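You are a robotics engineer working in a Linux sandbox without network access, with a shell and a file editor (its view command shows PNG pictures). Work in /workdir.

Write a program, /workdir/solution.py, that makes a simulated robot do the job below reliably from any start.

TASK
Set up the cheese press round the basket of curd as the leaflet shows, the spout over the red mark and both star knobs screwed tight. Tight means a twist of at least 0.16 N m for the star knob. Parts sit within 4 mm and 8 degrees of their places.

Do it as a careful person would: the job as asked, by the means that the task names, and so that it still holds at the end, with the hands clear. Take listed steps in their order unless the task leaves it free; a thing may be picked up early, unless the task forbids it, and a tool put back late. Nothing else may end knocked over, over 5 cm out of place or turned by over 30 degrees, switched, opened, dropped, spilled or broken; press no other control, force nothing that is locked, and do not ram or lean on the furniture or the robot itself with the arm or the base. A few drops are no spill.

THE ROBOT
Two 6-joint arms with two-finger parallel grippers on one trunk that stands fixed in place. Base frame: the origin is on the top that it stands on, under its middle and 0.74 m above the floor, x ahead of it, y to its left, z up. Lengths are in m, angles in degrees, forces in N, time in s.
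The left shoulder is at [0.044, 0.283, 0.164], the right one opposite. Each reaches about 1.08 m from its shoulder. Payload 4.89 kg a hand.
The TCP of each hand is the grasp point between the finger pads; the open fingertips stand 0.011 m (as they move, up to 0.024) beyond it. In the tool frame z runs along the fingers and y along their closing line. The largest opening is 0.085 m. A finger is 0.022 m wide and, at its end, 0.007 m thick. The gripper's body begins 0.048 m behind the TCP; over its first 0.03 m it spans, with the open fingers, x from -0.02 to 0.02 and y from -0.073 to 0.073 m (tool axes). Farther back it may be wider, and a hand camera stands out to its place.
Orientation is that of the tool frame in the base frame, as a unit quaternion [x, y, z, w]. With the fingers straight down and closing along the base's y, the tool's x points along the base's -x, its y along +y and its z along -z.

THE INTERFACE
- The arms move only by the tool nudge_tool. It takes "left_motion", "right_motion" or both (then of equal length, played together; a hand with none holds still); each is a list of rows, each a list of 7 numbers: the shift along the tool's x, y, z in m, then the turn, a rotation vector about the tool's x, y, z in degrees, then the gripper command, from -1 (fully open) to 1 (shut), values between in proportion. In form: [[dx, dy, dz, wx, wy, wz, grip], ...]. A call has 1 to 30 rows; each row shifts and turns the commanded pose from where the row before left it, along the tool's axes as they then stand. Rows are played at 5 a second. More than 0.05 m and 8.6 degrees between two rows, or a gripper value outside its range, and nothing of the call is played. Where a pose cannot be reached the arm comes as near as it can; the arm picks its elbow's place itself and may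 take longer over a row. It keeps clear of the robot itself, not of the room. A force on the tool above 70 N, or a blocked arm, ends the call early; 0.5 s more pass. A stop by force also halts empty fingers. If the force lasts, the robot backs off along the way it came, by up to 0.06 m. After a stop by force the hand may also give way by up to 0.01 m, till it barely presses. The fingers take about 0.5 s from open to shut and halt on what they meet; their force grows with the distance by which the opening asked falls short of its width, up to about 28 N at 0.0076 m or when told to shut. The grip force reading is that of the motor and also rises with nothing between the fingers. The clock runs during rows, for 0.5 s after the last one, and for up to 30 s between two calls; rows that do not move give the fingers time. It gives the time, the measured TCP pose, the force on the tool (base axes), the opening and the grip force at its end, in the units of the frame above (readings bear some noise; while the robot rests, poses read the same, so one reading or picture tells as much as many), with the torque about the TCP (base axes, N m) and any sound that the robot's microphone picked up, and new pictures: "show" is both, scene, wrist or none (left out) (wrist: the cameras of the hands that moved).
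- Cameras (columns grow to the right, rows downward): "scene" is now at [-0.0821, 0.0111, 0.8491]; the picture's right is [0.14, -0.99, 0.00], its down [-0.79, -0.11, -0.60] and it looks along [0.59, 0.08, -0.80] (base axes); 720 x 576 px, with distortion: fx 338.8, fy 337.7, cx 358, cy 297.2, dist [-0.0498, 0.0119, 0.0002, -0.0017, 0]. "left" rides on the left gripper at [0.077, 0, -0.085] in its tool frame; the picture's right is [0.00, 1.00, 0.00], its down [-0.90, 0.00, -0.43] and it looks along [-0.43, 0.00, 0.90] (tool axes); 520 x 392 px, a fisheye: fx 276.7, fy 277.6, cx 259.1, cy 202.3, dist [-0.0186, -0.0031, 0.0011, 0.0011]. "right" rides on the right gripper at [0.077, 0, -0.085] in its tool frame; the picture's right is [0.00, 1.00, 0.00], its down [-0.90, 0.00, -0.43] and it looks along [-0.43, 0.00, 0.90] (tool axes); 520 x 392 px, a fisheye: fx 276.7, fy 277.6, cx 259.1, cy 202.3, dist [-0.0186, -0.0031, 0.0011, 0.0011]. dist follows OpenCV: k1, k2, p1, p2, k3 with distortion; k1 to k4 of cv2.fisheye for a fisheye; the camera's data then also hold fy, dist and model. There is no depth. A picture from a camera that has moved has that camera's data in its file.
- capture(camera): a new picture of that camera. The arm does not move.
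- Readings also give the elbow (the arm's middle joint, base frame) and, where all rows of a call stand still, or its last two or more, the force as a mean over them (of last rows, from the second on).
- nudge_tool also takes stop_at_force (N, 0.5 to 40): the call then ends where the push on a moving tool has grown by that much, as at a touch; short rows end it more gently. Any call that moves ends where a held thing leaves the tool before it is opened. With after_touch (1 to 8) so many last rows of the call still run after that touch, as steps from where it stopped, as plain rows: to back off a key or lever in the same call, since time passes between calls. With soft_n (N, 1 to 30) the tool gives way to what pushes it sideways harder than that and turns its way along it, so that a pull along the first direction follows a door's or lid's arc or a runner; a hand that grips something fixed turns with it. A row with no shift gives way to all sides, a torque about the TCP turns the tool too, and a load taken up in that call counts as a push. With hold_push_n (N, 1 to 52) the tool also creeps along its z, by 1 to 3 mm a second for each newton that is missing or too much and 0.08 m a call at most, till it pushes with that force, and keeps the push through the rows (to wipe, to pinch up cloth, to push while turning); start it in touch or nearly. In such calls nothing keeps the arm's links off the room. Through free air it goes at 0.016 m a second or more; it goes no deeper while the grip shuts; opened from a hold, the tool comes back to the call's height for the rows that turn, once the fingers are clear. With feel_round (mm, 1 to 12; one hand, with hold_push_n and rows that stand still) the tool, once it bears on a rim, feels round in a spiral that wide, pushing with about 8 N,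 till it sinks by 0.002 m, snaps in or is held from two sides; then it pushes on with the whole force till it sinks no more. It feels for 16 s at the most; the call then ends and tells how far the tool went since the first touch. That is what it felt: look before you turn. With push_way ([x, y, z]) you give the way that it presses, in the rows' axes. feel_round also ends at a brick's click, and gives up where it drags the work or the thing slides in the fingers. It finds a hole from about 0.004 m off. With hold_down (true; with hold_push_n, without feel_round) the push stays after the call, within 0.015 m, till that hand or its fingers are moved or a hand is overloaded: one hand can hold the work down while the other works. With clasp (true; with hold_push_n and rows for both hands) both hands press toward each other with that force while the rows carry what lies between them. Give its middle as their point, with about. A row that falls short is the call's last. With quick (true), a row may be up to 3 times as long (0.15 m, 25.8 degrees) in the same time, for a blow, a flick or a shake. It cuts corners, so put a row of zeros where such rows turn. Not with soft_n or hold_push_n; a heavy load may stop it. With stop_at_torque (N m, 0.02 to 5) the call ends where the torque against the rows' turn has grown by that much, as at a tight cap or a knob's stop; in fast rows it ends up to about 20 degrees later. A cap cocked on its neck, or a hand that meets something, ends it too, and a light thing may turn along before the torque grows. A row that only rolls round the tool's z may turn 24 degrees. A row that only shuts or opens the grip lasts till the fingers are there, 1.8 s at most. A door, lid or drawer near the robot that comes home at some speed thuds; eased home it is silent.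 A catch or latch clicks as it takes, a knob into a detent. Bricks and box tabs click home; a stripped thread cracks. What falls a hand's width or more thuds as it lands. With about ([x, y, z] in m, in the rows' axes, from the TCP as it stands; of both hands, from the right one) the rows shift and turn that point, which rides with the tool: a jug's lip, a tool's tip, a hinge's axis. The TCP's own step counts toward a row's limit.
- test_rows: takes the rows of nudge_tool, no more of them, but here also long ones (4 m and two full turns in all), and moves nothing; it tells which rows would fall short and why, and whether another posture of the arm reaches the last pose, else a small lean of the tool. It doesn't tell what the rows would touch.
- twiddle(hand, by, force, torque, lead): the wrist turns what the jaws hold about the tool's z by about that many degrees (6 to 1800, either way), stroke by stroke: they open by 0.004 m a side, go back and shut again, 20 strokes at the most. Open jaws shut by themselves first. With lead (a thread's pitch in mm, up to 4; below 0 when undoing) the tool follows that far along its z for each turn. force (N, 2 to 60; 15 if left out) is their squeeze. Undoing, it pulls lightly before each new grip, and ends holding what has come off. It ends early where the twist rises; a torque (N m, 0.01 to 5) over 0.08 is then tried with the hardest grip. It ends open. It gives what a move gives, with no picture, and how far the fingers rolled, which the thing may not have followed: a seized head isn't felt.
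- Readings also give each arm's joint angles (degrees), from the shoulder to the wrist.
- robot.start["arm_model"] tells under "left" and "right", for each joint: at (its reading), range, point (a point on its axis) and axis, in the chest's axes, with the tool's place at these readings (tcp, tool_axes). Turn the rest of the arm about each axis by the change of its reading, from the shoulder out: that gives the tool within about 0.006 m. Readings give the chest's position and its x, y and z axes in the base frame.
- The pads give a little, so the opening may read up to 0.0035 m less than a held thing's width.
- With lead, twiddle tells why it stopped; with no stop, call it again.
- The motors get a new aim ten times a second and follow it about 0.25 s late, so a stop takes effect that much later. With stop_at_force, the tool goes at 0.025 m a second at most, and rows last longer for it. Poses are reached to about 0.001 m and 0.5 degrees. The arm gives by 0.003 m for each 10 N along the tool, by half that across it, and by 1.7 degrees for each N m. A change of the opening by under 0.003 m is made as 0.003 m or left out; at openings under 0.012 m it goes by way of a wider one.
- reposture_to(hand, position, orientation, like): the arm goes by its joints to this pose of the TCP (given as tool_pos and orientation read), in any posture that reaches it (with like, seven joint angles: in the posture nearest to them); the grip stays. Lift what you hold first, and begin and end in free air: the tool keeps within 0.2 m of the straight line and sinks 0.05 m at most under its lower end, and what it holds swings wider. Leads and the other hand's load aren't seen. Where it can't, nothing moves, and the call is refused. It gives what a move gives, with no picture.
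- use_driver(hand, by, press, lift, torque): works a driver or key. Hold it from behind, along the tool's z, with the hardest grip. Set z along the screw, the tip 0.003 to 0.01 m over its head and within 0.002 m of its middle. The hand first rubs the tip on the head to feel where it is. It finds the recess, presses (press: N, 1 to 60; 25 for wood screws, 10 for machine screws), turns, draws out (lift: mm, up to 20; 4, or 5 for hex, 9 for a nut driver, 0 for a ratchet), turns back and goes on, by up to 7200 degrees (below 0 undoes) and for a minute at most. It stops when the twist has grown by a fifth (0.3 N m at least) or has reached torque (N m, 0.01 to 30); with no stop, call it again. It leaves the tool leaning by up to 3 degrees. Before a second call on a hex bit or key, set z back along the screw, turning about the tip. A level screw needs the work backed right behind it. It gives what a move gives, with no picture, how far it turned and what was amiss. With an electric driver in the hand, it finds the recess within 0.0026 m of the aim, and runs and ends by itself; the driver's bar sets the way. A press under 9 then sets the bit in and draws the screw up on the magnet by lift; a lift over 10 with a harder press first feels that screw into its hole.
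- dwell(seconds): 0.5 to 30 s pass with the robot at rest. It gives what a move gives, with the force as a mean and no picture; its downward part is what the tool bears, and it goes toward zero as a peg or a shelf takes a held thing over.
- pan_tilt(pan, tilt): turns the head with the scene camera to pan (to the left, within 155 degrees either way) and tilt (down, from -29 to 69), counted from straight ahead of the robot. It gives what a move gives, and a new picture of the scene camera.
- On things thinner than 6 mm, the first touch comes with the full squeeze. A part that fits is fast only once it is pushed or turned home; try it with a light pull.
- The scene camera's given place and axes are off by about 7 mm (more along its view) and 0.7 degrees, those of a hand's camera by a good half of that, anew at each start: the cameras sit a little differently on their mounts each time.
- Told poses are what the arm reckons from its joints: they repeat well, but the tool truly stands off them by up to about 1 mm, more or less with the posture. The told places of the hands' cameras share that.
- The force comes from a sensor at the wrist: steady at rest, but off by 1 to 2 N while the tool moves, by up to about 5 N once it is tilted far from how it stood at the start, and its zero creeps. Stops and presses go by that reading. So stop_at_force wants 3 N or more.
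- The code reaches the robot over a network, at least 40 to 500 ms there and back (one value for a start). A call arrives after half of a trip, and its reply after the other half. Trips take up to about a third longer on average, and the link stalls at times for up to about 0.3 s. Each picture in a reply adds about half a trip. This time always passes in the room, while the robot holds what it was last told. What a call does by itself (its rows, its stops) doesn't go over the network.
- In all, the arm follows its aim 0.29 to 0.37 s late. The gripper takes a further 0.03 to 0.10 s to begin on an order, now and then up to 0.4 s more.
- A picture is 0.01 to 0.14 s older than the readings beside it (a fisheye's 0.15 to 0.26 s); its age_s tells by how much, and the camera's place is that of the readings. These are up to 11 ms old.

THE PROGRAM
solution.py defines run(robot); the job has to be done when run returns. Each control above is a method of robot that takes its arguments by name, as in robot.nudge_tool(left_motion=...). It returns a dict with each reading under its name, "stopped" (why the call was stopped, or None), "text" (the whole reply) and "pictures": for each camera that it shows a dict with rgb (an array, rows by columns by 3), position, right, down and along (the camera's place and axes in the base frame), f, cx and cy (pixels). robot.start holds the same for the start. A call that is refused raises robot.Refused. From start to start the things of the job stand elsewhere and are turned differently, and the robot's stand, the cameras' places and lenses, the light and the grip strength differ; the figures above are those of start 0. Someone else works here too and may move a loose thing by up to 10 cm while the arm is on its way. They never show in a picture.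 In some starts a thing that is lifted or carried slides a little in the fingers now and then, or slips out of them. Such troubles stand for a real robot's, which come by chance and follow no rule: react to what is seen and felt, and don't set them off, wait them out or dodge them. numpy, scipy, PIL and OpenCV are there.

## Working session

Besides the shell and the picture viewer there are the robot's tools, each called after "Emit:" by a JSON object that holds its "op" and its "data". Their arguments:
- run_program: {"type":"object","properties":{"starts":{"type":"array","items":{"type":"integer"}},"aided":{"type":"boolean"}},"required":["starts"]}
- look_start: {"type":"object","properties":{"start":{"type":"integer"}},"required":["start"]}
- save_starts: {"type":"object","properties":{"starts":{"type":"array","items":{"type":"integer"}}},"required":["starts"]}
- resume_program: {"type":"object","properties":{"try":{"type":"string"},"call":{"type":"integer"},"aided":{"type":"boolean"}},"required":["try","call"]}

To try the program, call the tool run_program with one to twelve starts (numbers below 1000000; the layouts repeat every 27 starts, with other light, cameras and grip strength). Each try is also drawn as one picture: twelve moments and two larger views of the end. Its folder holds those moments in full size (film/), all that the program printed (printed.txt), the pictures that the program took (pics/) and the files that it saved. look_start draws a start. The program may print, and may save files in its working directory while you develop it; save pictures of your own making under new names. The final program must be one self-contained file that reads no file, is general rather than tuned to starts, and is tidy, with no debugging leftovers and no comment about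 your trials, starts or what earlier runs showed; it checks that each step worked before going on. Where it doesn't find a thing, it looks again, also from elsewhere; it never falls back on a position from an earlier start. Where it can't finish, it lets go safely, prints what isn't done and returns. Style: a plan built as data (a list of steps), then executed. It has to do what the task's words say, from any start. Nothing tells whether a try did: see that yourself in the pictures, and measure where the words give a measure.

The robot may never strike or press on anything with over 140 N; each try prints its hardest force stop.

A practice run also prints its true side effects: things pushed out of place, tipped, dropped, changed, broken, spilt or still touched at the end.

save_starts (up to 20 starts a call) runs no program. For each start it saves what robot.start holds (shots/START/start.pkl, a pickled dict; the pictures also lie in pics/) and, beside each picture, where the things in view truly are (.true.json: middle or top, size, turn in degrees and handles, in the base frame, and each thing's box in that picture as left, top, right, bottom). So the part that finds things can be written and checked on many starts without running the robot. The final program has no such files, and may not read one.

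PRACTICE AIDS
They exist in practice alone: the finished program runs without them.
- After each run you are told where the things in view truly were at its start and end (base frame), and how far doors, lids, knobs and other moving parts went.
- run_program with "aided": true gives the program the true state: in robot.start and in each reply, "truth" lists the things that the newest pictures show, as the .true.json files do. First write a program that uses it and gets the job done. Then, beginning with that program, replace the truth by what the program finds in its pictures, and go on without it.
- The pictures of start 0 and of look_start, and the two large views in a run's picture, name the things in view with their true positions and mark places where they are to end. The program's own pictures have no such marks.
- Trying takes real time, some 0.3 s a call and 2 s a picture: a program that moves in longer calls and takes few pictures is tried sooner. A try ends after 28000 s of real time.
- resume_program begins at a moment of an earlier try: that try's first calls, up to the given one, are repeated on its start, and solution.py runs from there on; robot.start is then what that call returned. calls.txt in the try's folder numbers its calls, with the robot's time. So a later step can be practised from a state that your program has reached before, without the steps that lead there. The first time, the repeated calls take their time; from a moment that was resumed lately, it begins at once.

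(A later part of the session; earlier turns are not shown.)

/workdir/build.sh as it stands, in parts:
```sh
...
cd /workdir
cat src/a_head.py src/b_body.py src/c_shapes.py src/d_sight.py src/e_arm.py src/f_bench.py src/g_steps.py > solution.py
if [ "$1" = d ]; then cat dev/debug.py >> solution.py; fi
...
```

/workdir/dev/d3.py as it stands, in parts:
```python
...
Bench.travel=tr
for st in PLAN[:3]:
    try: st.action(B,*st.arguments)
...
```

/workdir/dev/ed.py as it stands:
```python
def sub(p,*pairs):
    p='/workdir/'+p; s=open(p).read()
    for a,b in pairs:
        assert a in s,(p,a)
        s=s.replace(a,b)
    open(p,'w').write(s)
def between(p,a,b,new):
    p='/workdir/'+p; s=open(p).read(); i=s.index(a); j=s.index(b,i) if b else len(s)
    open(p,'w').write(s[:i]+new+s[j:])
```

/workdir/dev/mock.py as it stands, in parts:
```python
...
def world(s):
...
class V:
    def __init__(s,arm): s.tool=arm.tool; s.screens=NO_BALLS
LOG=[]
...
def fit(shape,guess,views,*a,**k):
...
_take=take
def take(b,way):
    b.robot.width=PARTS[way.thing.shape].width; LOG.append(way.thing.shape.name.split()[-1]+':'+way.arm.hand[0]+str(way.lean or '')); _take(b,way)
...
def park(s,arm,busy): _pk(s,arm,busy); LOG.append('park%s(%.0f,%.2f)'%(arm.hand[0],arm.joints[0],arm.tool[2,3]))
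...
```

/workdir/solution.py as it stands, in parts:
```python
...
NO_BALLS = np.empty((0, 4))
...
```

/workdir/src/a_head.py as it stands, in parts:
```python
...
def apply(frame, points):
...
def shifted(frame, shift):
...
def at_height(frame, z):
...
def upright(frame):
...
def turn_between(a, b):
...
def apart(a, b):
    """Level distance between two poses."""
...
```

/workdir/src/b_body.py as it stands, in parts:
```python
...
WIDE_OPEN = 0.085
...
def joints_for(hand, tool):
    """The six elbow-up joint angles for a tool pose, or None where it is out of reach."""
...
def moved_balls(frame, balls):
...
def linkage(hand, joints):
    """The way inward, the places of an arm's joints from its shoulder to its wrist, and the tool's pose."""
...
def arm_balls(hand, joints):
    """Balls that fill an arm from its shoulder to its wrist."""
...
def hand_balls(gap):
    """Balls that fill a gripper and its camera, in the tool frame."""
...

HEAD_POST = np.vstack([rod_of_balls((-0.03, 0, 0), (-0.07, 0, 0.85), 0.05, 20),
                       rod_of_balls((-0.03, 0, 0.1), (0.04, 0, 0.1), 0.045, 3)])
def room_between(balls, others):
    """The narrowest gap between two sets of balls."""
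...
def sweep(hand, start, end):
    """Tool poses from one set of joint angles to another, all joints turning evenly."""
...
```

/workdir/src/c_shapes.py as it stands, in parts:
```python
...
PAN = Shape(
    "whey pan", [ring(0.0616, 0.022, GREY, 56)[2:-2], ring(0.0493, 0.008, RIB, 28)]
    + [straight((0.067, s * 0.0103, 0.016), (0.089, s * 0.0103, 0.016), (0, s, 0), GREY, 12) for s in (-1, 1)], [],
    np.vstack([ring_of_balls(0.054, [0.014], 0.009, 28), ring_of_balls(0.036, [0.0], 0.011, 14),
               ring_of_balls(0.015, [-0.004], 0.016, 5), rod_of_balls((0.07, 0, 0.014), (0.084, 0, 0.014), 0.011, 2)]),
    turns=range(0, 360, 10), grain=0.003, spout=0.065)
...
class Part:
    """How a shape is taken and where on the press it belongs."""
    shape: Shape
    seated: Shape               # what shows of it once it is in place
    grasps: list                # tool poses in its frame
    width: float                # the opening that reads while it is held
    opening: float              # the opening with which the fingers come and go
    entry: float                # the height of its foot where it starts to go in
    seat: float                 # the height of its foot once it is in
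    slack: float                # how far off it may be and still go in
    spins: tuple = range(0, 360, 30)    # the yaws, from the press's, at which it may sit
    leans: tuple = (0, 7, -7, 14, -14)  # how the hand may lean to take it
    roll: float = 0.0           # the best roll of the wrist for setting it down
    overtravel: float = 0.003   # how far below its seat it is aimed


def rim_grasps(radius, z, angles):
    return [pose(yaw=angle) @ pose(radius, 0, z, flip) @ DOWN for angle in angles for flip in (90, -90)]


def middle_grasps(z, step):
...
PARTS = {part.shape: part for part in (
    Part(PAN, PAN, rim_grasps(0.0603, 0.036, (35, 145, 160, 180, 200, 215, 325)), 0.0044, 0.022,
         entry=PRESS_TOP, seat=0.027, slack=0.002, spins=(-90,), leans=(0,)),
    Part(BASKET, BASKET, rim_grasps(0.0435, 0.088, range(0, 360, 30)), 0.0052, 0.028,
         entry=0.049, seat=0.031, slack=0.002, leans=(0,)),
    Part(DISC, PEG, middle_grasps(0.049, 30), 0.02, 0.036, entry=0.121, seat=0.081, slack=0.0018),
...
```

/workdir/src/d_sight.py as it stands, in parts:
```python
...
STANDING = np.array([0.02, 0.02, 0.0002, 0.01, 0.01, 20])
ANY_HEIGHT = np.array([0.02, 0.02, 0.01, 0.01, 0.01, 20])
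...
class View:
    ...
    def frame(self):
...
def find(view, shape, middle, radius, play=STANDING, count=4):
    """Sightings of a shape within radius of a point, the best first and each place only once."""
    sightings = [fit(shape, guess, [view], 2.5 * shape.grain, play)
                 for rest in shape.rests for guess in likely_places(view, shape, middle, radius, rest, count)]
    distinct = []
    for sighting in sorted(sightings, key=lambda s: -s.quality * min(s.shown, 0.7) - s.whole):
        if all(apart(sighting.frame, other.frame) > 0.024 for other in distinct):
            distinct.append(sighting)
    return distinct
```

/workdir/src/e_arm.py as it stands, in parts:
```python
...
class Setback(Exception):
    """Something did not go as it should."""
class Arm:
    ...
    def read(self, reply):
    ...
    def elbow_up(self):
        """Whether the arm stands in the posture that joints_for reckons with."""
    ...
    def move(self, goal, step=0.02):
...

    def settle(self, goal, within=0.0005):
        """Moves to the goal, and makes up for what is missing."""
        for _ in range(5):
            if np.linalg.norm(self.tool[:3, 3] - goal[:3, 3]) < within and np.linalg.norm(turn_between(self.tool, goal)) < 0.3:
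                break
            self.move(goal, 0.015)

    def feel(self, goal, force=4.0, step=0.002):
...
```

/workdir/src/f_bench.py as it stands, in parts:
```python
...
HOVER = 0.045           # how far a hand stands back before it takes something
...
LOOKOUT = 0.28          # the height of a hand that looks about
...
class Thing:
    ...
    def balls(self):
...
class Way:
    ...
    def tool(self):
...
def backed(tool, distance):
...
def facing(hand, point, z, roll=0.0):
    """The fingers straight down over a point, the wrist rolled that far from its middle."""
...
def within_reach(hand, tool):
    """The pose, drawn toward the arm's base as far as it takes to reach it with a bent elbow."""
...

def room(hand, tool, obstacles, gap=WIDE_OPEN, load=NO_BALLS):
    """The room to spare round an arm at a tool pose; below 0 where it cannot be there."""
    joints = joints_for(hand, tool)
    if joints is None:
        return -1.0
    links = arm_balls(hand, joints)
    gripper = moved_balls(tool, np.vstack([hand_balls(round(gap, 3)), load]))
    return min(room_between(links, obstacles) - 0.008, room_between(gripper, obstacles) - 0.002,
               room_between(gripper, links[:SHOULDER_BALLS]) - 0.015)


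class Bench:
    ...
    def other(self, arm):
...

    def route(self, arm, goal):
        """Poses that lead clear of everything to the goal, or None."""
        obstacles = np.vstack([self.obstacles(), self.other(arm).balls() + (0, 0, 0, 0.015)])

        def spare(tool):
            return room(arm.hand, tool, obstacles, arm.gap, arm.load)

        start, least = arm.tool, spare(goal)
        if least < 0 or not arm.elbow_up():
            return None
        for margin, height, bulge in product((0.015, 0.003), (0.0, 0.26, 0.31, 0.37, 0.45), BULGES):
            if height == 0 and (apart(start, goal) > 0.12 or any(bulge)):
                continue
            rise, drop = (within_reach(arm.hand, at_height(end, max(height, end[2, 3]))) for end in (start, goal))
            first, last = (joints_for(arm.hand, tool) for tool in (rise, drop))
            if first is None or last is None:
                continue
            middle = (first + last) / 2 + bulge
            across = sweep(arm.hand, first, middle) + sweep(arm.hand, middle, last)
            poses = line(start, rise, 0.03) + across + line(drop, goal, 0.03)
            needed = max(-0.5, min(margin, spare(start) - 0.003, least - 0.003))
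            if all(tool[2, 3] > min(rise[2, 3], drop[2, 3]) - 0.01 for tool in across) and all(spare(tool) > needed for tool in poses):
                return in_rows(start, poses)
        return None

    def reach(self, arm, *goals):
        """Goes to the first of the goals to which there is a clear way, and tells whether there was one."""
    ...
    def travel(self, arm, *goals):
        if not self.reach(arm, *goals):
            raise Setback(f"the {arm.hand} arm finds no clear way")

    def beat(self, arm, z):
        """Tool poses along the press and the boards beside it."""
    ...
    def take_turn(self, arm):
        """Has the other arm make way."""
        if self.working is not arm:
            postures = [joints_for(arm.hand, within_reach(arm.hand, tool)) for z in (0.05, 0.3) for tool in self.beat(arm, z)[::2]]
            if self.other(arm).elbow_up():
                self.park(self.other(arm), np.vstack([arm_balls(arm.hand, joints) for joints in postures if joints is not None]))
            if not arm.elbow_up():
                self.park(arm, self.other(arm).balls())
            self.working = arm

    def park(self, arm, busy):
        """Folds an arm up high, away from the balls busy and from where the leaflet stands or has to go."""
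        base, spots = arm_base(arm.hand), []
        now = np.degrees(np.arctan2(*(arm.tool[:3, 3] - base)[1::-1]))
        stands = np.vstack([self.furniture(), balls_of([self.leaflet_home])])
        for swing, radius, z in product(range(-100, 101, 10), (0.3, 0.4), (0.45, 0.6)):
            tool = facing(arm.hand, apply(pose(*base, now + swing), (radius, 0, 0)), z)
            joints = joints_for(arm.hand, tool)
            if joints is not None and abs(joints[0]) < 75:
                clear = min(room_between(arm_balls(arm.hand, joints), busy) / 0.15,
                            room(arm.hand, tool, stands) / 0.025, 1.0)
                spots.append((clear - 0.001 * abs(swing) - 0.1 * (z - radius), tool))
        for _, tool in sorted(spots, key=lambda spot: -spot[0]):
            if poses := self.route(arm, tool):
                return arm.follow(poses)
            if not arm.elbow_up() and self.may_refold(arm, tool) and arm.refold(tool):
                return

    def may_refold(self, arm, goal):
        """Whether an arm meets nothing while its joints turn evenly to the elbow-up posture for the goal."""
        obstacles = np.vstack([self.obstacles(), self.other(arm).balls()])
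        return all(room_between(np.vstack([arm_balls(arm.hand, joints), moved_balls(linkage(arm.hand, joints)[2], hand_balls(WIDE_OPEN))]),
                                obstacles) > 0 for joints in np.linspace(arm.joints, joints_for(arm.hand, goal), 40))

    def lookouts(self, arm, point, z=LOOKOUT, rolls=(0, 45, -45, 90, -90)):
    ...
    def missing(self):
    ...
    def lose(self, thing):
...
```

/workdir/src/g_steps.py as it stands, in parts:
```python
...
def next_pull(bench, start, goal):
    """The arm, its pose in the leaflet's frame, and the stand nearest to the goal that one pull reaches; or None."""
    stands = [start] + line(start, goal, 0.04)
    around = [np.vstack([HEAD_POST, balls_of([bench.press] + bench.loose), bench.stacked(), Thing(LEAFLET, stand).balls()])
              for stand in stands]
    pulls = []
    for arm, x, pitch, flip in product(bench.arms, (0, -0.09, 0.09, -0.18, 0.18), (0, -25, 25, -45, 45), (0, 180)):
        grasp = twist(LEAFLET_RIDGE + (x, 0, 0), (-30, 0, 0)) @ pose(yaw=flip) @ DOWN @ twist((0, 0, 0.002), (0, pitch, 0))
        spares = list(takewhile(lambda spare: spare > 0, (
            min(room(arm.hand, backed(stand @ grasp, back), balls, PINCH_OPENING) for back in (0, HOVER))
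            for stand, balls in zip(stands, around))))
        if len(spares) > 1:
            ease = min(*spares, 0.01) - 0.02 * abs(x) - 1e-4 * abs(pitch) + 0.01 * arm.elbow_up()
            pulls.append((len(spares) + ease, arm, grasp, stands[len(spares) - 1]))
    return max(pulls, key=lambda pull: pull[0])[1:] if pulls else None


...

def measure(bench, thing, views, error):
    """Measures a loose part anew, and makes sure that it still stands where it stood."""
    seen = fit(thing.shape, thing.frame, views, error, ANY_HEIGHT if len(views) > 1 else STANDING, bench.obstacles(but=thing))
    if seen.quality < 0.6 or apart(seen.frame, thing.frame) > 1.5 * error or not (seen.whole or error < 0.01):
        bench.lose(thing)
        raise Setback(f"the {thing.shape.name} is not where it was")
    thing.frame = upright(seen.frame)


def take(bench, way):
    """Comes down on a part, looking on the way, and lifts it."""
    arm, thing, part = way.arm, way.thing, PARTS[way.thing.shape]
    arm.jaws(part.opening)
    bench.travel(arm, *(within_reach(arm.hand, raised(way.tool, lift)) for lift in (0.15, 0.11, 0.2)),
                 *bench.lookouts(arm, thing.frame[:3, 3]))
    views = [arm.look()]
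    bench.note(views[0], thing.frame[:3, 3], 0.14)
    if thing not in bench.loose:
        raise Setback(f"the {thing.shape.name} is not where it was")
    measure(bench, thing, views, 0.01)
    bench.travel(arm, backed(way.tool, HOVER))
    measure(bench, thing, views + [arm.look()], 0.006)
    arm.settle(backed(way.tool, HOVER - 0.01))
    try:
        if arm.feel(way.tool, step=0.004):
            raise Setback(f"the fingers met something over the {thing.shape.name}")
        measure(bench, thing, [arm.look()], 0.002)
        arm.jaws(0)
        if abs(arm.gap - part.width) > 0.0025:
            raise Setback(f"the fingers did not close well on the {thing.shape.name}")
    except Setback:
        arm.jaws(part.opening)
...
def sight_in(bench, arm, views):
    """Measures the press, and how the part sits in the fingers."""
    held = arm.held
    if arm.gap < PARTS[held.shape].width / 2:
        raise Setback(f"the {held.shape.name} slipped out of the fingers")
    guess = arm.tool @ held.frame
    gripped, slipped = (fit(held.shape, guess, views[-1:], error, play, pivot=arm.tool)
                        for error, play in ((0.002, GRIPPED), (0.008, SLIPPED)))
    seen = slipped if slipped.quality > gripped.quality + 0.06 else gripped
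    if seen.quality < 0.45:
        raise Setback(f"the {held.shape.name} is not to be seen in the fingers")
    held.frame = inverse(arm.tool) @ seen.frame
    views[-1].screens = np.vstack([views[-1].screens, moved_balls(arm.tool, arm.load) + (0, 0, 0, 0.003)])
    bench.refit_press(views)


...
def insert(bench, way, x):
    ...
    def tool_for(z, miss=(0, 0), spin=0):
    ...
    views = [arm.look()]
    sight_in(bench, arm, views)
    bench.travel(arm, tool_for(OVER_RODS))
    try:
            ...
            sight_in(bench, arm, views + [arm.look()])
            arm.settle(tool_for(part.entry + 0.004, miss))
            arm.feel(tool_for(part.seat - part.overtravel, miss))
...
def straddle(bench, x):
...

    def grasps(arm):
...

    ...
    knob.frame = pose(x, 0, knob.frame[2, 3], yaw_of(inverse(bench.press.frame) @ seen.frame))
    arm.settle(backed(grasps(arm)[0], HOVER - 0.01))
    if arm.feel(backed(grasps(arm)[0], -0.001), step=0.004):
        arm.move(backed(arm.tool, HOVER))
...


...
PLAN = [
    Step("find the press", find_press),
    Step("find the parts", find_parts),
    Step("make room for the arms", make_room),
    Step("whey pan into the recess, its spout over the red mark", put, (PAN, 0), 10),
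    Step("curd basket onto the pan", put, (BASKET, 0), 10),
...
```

```bash
cd /workdir/dev && python3 - <<'E'
from ed import *
sub('src/f_bench.py',
('''    def route(self, arm, goal):
        """Poses that lead clear of everything to the goal, or None."""
        obstacles = np.vstack([self.obstacles(), self.other(arm).balls() + (0, 0, 0, 0.015)])
''','''    def route(self, arm, goal, alone=False):
        """Poses that lead clear of everything to the goal, or None. Alone, the other arm does not count."""
        obstacles = np.vstack([self.obstacles(), NO_BALLS if alone else self.other(arm).balls() + (0, 0, 0, 0.015)])
'''),
('''        if not self.reach(arm, *goals):
            raise Setback(f"the {arm.hand} arm finds no clear way")
''','''        """Goes to the first of the goals to which there is a clear way, if need be after the other arm has left it."""
        if self.reach(arm, *goals):
            return
        poses = next(filter(None, (self.route(arm, goal, alone=True) for goal in goals)), None)
        if poses:
            self.park(self.other(arm), swept(arm.hand, poses))
        if not self.reach(arm, *goals):
            raise Setback(f"the {arm.hand} arm finds no clear way")
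'''),
('''            postures = [joints_for(arm.hand, within_reach(arm.hand, tool)) for z in (0.05, 0.3) for tool in self.beat(arm, z)[::2]]
            if self.other(arm).elbow_up():
                self.park(self.other(arm), np.vstack([arm_balls(arm.hand, joints) for joints in postures if joints is not None]))
''','''            beat = [within_reach(arm.hand, tool) for z in (0.05, 0.3) for tool in self.beat(arm, z)[::2]]
            if self.other(arm).elbow_up():
                self.park(self.other(arm), swept(arm.hand, beat))
'''),
('''def room(hand, tool''','''def swept(hand, poses):
    """Balls that fill the room which an arm takes at any of the poses."""
    postures = [joints for tool in poses if (joints := joints_for(hand, tool)) is not None]
    return np.vstack([whole_arm(hand, joints) for joints in postures])


def room(hand, tool'''),
('''        return all(room_between(np.vstack([arm_balls(arm.hand, joints), moved_balls(linkage(arm.hand, joints)[2], hand_balls(WIDE_OPEN))]),
                                obstacles) > 0 for joints in np.linspace(arm.joints, joints_for(arm.hand, goal), 40))
''','''        return all(room_between(whole_arm(arm.hand, joints), obstacles) > 0
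                   for joints in np.linspace(arm.joints, joints_for(arm.hand, goal), 40))
'''),
('min(room_between(arm_balls(arm.hand, joints), busy) / 0.15','min(room_between(whole_arm(arm.hand, joints), busy) / 0.15'))
sub('src/b_body.py',('''HEAD_POST = ''','''def whole_arm(hand, joints):
    return np.vstack([arm_balls(hand, joints), moved_balls(linkage(hand, joints)[2], hand_balls(WIDE_OPEN))])


HEAD_POST = '''))
sub('src/g_steps.py',('(0, -0.09, 0.09, -0.18, 0.18), (0, -25, 25, -45, 45)','np.arange(-0.18, 0.19, 0.06), (0, -30, 30, -45, 45)'),
('+ 0.01 * arm.elbow_up()','+ 0.01 * (arm is bench.working)'))
E
python3 mock.py "[0,8,10,13]" > /tmp/m1.txt & python3 mock.py "[16,19,26,25]"; wait; cat /tmp/m1.txt
```

```text
16 7s rows 1341 calls 177 parkl(55,0.60) cal6 cal1 look look look SLIDE 0.08 right x-0.12 p0 pan:r basket:r parkr(47,0.60) cal6 disc:l block:l bar:l collar:l collar:l knob:l knob:l SLIDE 0.08 left x-0.00 p-30 parkl(51,0.45)
19 8s rows 1411 calls 177 parkr(-33,0.45) cal6 cal1 look look look SLIDE 0.08 left x0.12 p0 parkl(68,0.60) cal6 pan:r basket:r disc:l parkr(38,0.60) block:l bar:l collar:l collar:l knob:l knob:l SLIDE 0.08 left x0.12 p0 parkl(43,0.45)
26 8s rows 1334 calls 176 parkl(64,0.60) cal6 cal1 look look look SLIDE 0.08 right x0.00 p30 pan:r basket:r parkr(35,0.60) cal6 disc:l block:l bar:l collar:l collar:l knob:l knob:l SLIDE 0.08 left x0.18 p-0 parkl(55,0.45)
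25 21s rows 223 calls 21 parkl(14,0.45) parkr(-16,0.45) cal6 cal1 look look look SLIDE 0.32 right x0.00 p-45 pan:r !!!whey pan into the recess, its spout over the red mark: the right arm finds no clear way
0 9s rows 1388 calls 180 parkl(60,0.60) cal6 cal1 look look look SLIDE 0.16 right x0.00 p30 pan:r basket:r parkr(48,0.60) cal6 disc:l block:l bar:l collar:l collar:l knob:l knob:l SLIDE 0.16 left x-0.00 p45 parkr(-12,0.45) parkl(58,0.45)
8 9s rows 1381 calls 177 parkl(64,0.60) cal6 cal1 look look look SLIDE 0.12 right x0.00 p30 pan:r basket:r parkr(24,0.60) cal6 disc:l block:l bar:l collar:l collar:l knob:l knob:l SLIDE 0.12 left x0.12 p0 parkl(42,0.45)
10 10s rows 1403 calls 179 parkr(-41,0.45) cal6 cal1 look look look SLIDE 0.12 left x0.12 p0 parkl(60,0.60) cal6 pan:r basket:r disc:l parkr(46,0.60) block:l bar:l collar:l collar:l knob:l knob:l SLIDE 0.12 left x0.12 p0 parkl(40,0.45)
13 8s rows 1308 calls 177 parkl(49,0.60) cal6 cal1 look look look SLIDE 0.08 right x0.00 p30 pan:r basket:r parkr(45,0.60) cal6 disc:l block:l bar:l collar:l collar:l knob:l knob:l SLIDE 0.08 left x-0.00 p-30 parkl(50,0.45)
```

```bash
cd /workdir/dev && sed -i 's/PLAN\[:3\]/PLAN[:5]/' d3.py && python3 d3.py 25; ls /workdir/shots/25/pics
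```

```text
right start [0.1591 0.0193 0.2918] [ 76.146   18.6164  79.724   54.007  121.116   11.3553] goal [ 0.6229 -0.7318  0.202 ] [-41.0028  21.3676  85.8123 107.1799  90.     -62.0028] other [ 13.8455 -27.1362  94.6726  67.5364  90.      -0.    ]
spare start 0.009783375213357955 goal 0.02651925367641146 0.02651925367641146 leaflet [ 0.2308 -0.012 ] 90.40000000000005
0.26 [ 76.146   18.6164  79.724   54.007  121.116   11.3553] [-41.0028  19.5711  79.5953  99.1664  90.     -62.0028]
    [9]
    [-8, 4, 0, -23, -56, -67, -29, 6, 43, 77, 110, 103, 95, 87, 78, 62, 45, 39, 34, 43, 37, 32, 28, 25, 23, 21, 21, 22, 25, 27, 27, 26, 25, 26]
    [26, 26]
0.31 [ 76.146   18.3094  77.4602  51.4362 121.116   11.3553] [-41.0028  18.8926  73.1694  92.0619  90.     -62.0028]
    [20]
    [9, 8, -15, -28, -63, -72, -35, 3, 35, 69, 106, 104, 96, 88, 80, 72, 65, 57, 50, 44, 38, 33, 29, 26, 23, 22, 21, 23, 25, 27, 27, 26, 25, 26]
    [26, 26, 26, 26]
0.37 [ 76.146   18.1008  68.9586  42.726  121.116   11.3553] [-41.0028  19.2559  63.8908  83.1467  90.     -62.0028]
    [26, 42, 49]
    [26, -9, -37, -43, -60, -63, -35, -7, 27, 65, 103, 104, 96, 88, 80, 72, 64, 57, 50, 44, 38, 33, 29, 26, 23, 21, 21, 22, 25, 27, 27, 26, 25, 26]
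    [26, 26, 26, 26, 26, 26]
0.45 [ 76.146   20.0657  54.4165  30.1488 121.116   11.3553] [-41.0028  22.2985  47.5911  69.8896  90.     -62.0028]
    [26, 43, 50, 50, 41, 25]
    [-4, -25, -33, -36, -62, -63, -38, -3, 33, 71, 107, 98, 90, 81, 73, 65, 58, 51, 44, 38, 33, 28, 25, 22, 20, 20, 20, 22, 25, 28, 27, 26, 25, 26]
    [26, 26, 26, 26, 26, 26, 26, 26, 26]
the right arm finds no clear way
['parkl(14,0.45)', 'parkr(-16,0.45)', 'cal6', 'cal1', 'look', 'look', 'look', 'SLIDE 0.32 right x0.00 p-45', 'pan:r']
000_left.json
000_left.png
000_left.true.json
000_right.json
000_right.png
000_right.true.json
000_scene.json
000_scene.png
000_scene.true.json
```

View /workdir/shots/25/pics/000_scene.png

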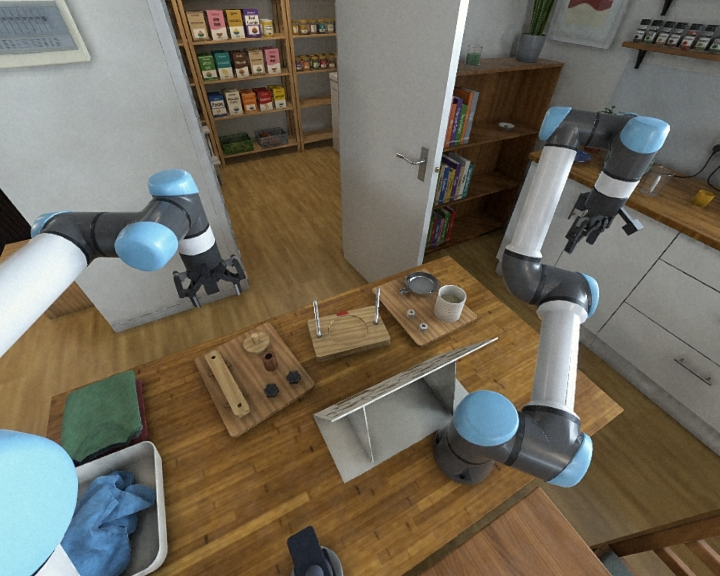

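```bash
cd /workdir/dev && cat > d4.py <<'E'
exec(open('mock.py').read().split("if __name__")[0])
def why(b,arm,tool):
    j=joints_for(arm.hand,tool)
    if j is None: return 'unreach'
    links=arm_balls(arm.hand,j); g=moved_balls(tool,hand_balls(.05))
    o={'post':HEAD_POST,'leaf':b.leaflet.balls(),'press':b.press.balls(),'other':b.other(arm).balls()+(0,0,0,.015),'self':links[:26]}
    return np.round(j),tool[:3,3].round(2), {k:(round(room_between(links,v),3),round(room_between(g,v),3)) for k,v in o.items()}
B=world(25)
for st in PLAN[:3]: st.action(B)
arm=B.arms[1]; g=within_reach('right',facing('right',(0.62,-0.73),.37))
for t in sweep('right',joints_for('right',at_height(arm.tool,.37)),joints_for('right',g))[:10]: print(*why(B,arm,t))
E
python3 d4.py
```

```text
[ 73.  18.  69.  44. 120.  11.] [0.18 0.02 0.37] {'post': (0.081, 0.107), 'leaf': (0.147, 0.065), 'press': (0.337, 0.441), 'other': (0.034, 0.074), 'self': (-0.124, 0.257)}
[ 69.  18.  69.  45. 119.  11.] [0.21 0.01 0.37] {'post': (0.106, 0.132), 'leaf': (0.144, 0.063), 'press': (0.337, 0.42), 'other': (-0.001, 0.047), 'self': (-0.124, 0.259)}
[ 66.  18.  69.  46. 118.  10.] [0.23 0.01 0.36] {'post': (0.131, 0.157), 'leaf': (0.146, 0.068), 'press': (0.337, 0.398), 'other': (-0.029, 0.024), 'self': (-0.124, 0.261)}
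[ 62.  18.  68.  48. 117.  10.] [0.26 0.   0.36] {'post': (0.129, 0.183), 'leaf': (0.153, 0.079), 'press': (0.337, 0.377), 'other': (-0.035, 0.009), 'self': (-0.124, 0.263)}
[ 59.  18.  68.  49. 117.  10.] [ 0.28 -0.    0.36] {'post': (0.128, 0.208), 'leaf': (0.165, 0.094), 'press': (0.337, 0.355), 'other': (-0.052, 0.007), 'self': (-0.124, 0.266)}
[ 55.  18.  68.  50. 116.   9.] [ 0.3  -0.01  0.36] {'post': (0.128, 0.233), 'leaf': (0.164, 0.111), 'press': (0.337, 0.333), 'other': (-0.055, 0.019), 'self': (-0.124, 0.268)}
[ 52.  18.  68.  51. 115.   9.] [ 0.33 -0.02  0.36] {'post': (0.129, 0.258), 'leaf': (0.156, 0.13), 'press': (0.337, 0.31), 'other': (-0.028, 0.042), 'self': (-0.124, 0.27)}
[ 49.  18.  68.  52. 114.   9.] [ 0.35 -0.03  0.35] {'post': (0.132, 0.283), 'leaf': (0.147, 0.15), 'press': (0.337, 0.288), 'other': (0.001, 0.069), 'self': (-0.124, 0.273)}
[ 45.  18.  68.  53. 113.   8.] [ 0.38 -0.05  0.35] {'post': (0.136, 0.308), 'leaf': (0.139, 0.17), 'press': (0.337, 0.266), 'other': (0.036, 0.099), 'self': (-0.124, 0.275)}
[ 42.  18.  68.  55. 112.   8.] [ 0.4  -0.06  0.35] {'post': (0.141, 0.333), 'leaf': (0.13, 0.189), 'press': (0.337, 0.245), 'other': (0.073, 0.13), 'self': (-0.124, 0.278)}
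```

```bash
cd /workdir/dev && python3 - <<'E'
from ed import *
sub('src/f_bench.py',
('''            if all(tool[2, 3] > min(rise[2, 3], drop[2, 3]) - 0.01 for tool in across) and all(spare(tool) > needed for tool in poses):
''','''            lowest = min(rise[2, 3], drop[2, 3], LOOKOUT) - 0.01
            if all(tool[2, 3] > lowest for tool in across) and all(spare(tool) > needed for tool in poses):
'''))
E
python3 mock.py "[25]"
```

```text
25 20s rows 1359 calls 175 parkl(14,0.45) parkr(-16,0.45) cal6 cal1 look look look SLIDE 0.32 right x0.00 p-45 pan:r parkl(-6,0.45) basket:r disc:r block:r bar:r collar:r collar:r knob:r knob:r SLIDE 0.32 right x-0.06 p-45 parkr(11,0.45)
```

```bash
cd /workdir/dev && python3 - <<'E'
from ed import *
sub('src/d_sight.py',
('''key=lambda s: -s.quality * min(s.shown, 0.7) - s.whole):''','''key=lambda s: -s.quality * min(s.shown, 0.7) - s.whole + 2 * abs(s.frame[2, 3] - shape.rests[0])):'''))
between('src/g_steps.py','def measure(bench','def take(','''def measure(bench, thing, views, error):
    """Measures a loose part anew, and makes sure that it still stands where it stood."""
    screens, guess = bench.obstacles(but=thing), thing.frame
    shape = PARTS[thing.shape].near if error < 0.005 else thing.shape
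    if len(views) > 1:
        ray = apply(guess, (0, 0, thing.shape.rims[0][0, 2])) - views[0].frame[:3, 3]
        guesses = [shifted(guess, ray * (rest - guess[2, 3]) / ray[2]) for rest in shape.rests]
        guess = max((fit(shape, guess, views, error, STANDING, screens) for guess in guesses), key=lambda seen: seen.quality).frame
        free = fit(shape, guess, views, error, ANY_HEIGHT, screens).frame
        guess = free if abs(free[2, 3] - guess[2, 3]) > 0.003 else guess
    seen = fit(shape, guess, views, error, STANDING, screens)
    if seen.quality < 0.6 or apart(seen.frame, guess) > 1.5 * error or not (seen.whole or error < 0.01):
        bench.lose(thing)
        raise Setback(f"the {thing.shape.name} is not where it was")
    thing.frame = at_height(upright(seen.frame), guess[2, 3])


''')
sub('src/g_steps.py',
('''    arm.settle(backed(way.tool, HOVER - 0.01))
''','''    arm.move(backed(way.tool, HOVER - 0.01))
'''),
('''    arm.settle(backed(grasps(arm)[0], HOVER - 0.01))
''','''    arm.move(backed(grasps(arm)[0], HOVER - 0.01))
'''),
('fit(held.shape, guess, views[-1:], error, play, pivot=arm.tool)','fit(PARTS[held.shape].near, guess, views[-1:], error, play, pivot=arm.tool)'),
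('arm.settle(tool_for(part.entry + 0.004, miss))','arm.settle(tool_for(part.entry + 0.004, miss), 0.6 * part.slack)'))
sub('src/e_arm.py',
('''    def settle(self, goal, within=0.0005):
        """Moves to the goal, and makes up for what is missing."""
        for _ in range(5):
            if np.linalg.norm(self.tool[:3, 3] - goal[:3, 3]) < within and np.linalg.norm(turn_between(self.tool, goal)) < 0.3:
                break
            self.move(goal, 0.015)
''','''    def settle(self, goal, within):
        """Moves to the goal, and makes up for what is missing."""
        for _ in range(4):
            self.move(goal, 0.015)
            if apart(self.tool, goal) < within and np.abs(turn_between(self.tool, goal)).max() < 0.4:
                break
'''))
sub('src/c_shapes.py',
('''    overtravel: float = 0.003   # how far below its seat it is aimed
''','''    overtravel: float = 0.003   # how far below its seat it is aimed

    @property
    def near(self):
        """Its shape as it shows from close by, where shade and the fingers change the contrasts."""
        return replace(self.shape, any_ground=self.shape is not PAN)
'''))
E
cd .. && ./build.sh d && cd dev && python3 mock.py "[1]"
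```

```text
1506 solution.pyTraceback (most recent call last):
  File "/workdir/dev/mock.py", line 72, in <module>
    try: st.action(B,*st.arguments)
         ~~~~~~~~~^^^^^^^^^^^^^^^^^
  File "g_steps", line 347, in put
  File "/workdir/dev/mock.py", line 53, in take
    b.robot.width=PARTS[way.thing.shape].width; LOG.append(way.thing.shape.name.split()[-1]+':'+way.arm.hand[0]+str(way.lean or '')); _take(b,way)
                                                                                                                                      ~~~~~^^^^^^^
  File "g_steps", line 217, in take
  File "g_steps", line 193, in measure
AttributeError: 'V' object has no attribute 'frame'
```

```bash
cd /workdir/dev && sed -i 's/s.screens=NO_BALLS$/s.screens=NO_BALLS; s.frame=arm.tool@twist((.077,0,-.085))/' mock.py && python3 mock.py "[1]"
```

```text
1 4s rows 1128 calls 154 parkl(13,0.45) cal6 cal1 look look look pan:r basket:r disc:r block:r bar:r-7 collar:r collar:r knob:r knob:r parkr(28,0.45)
```

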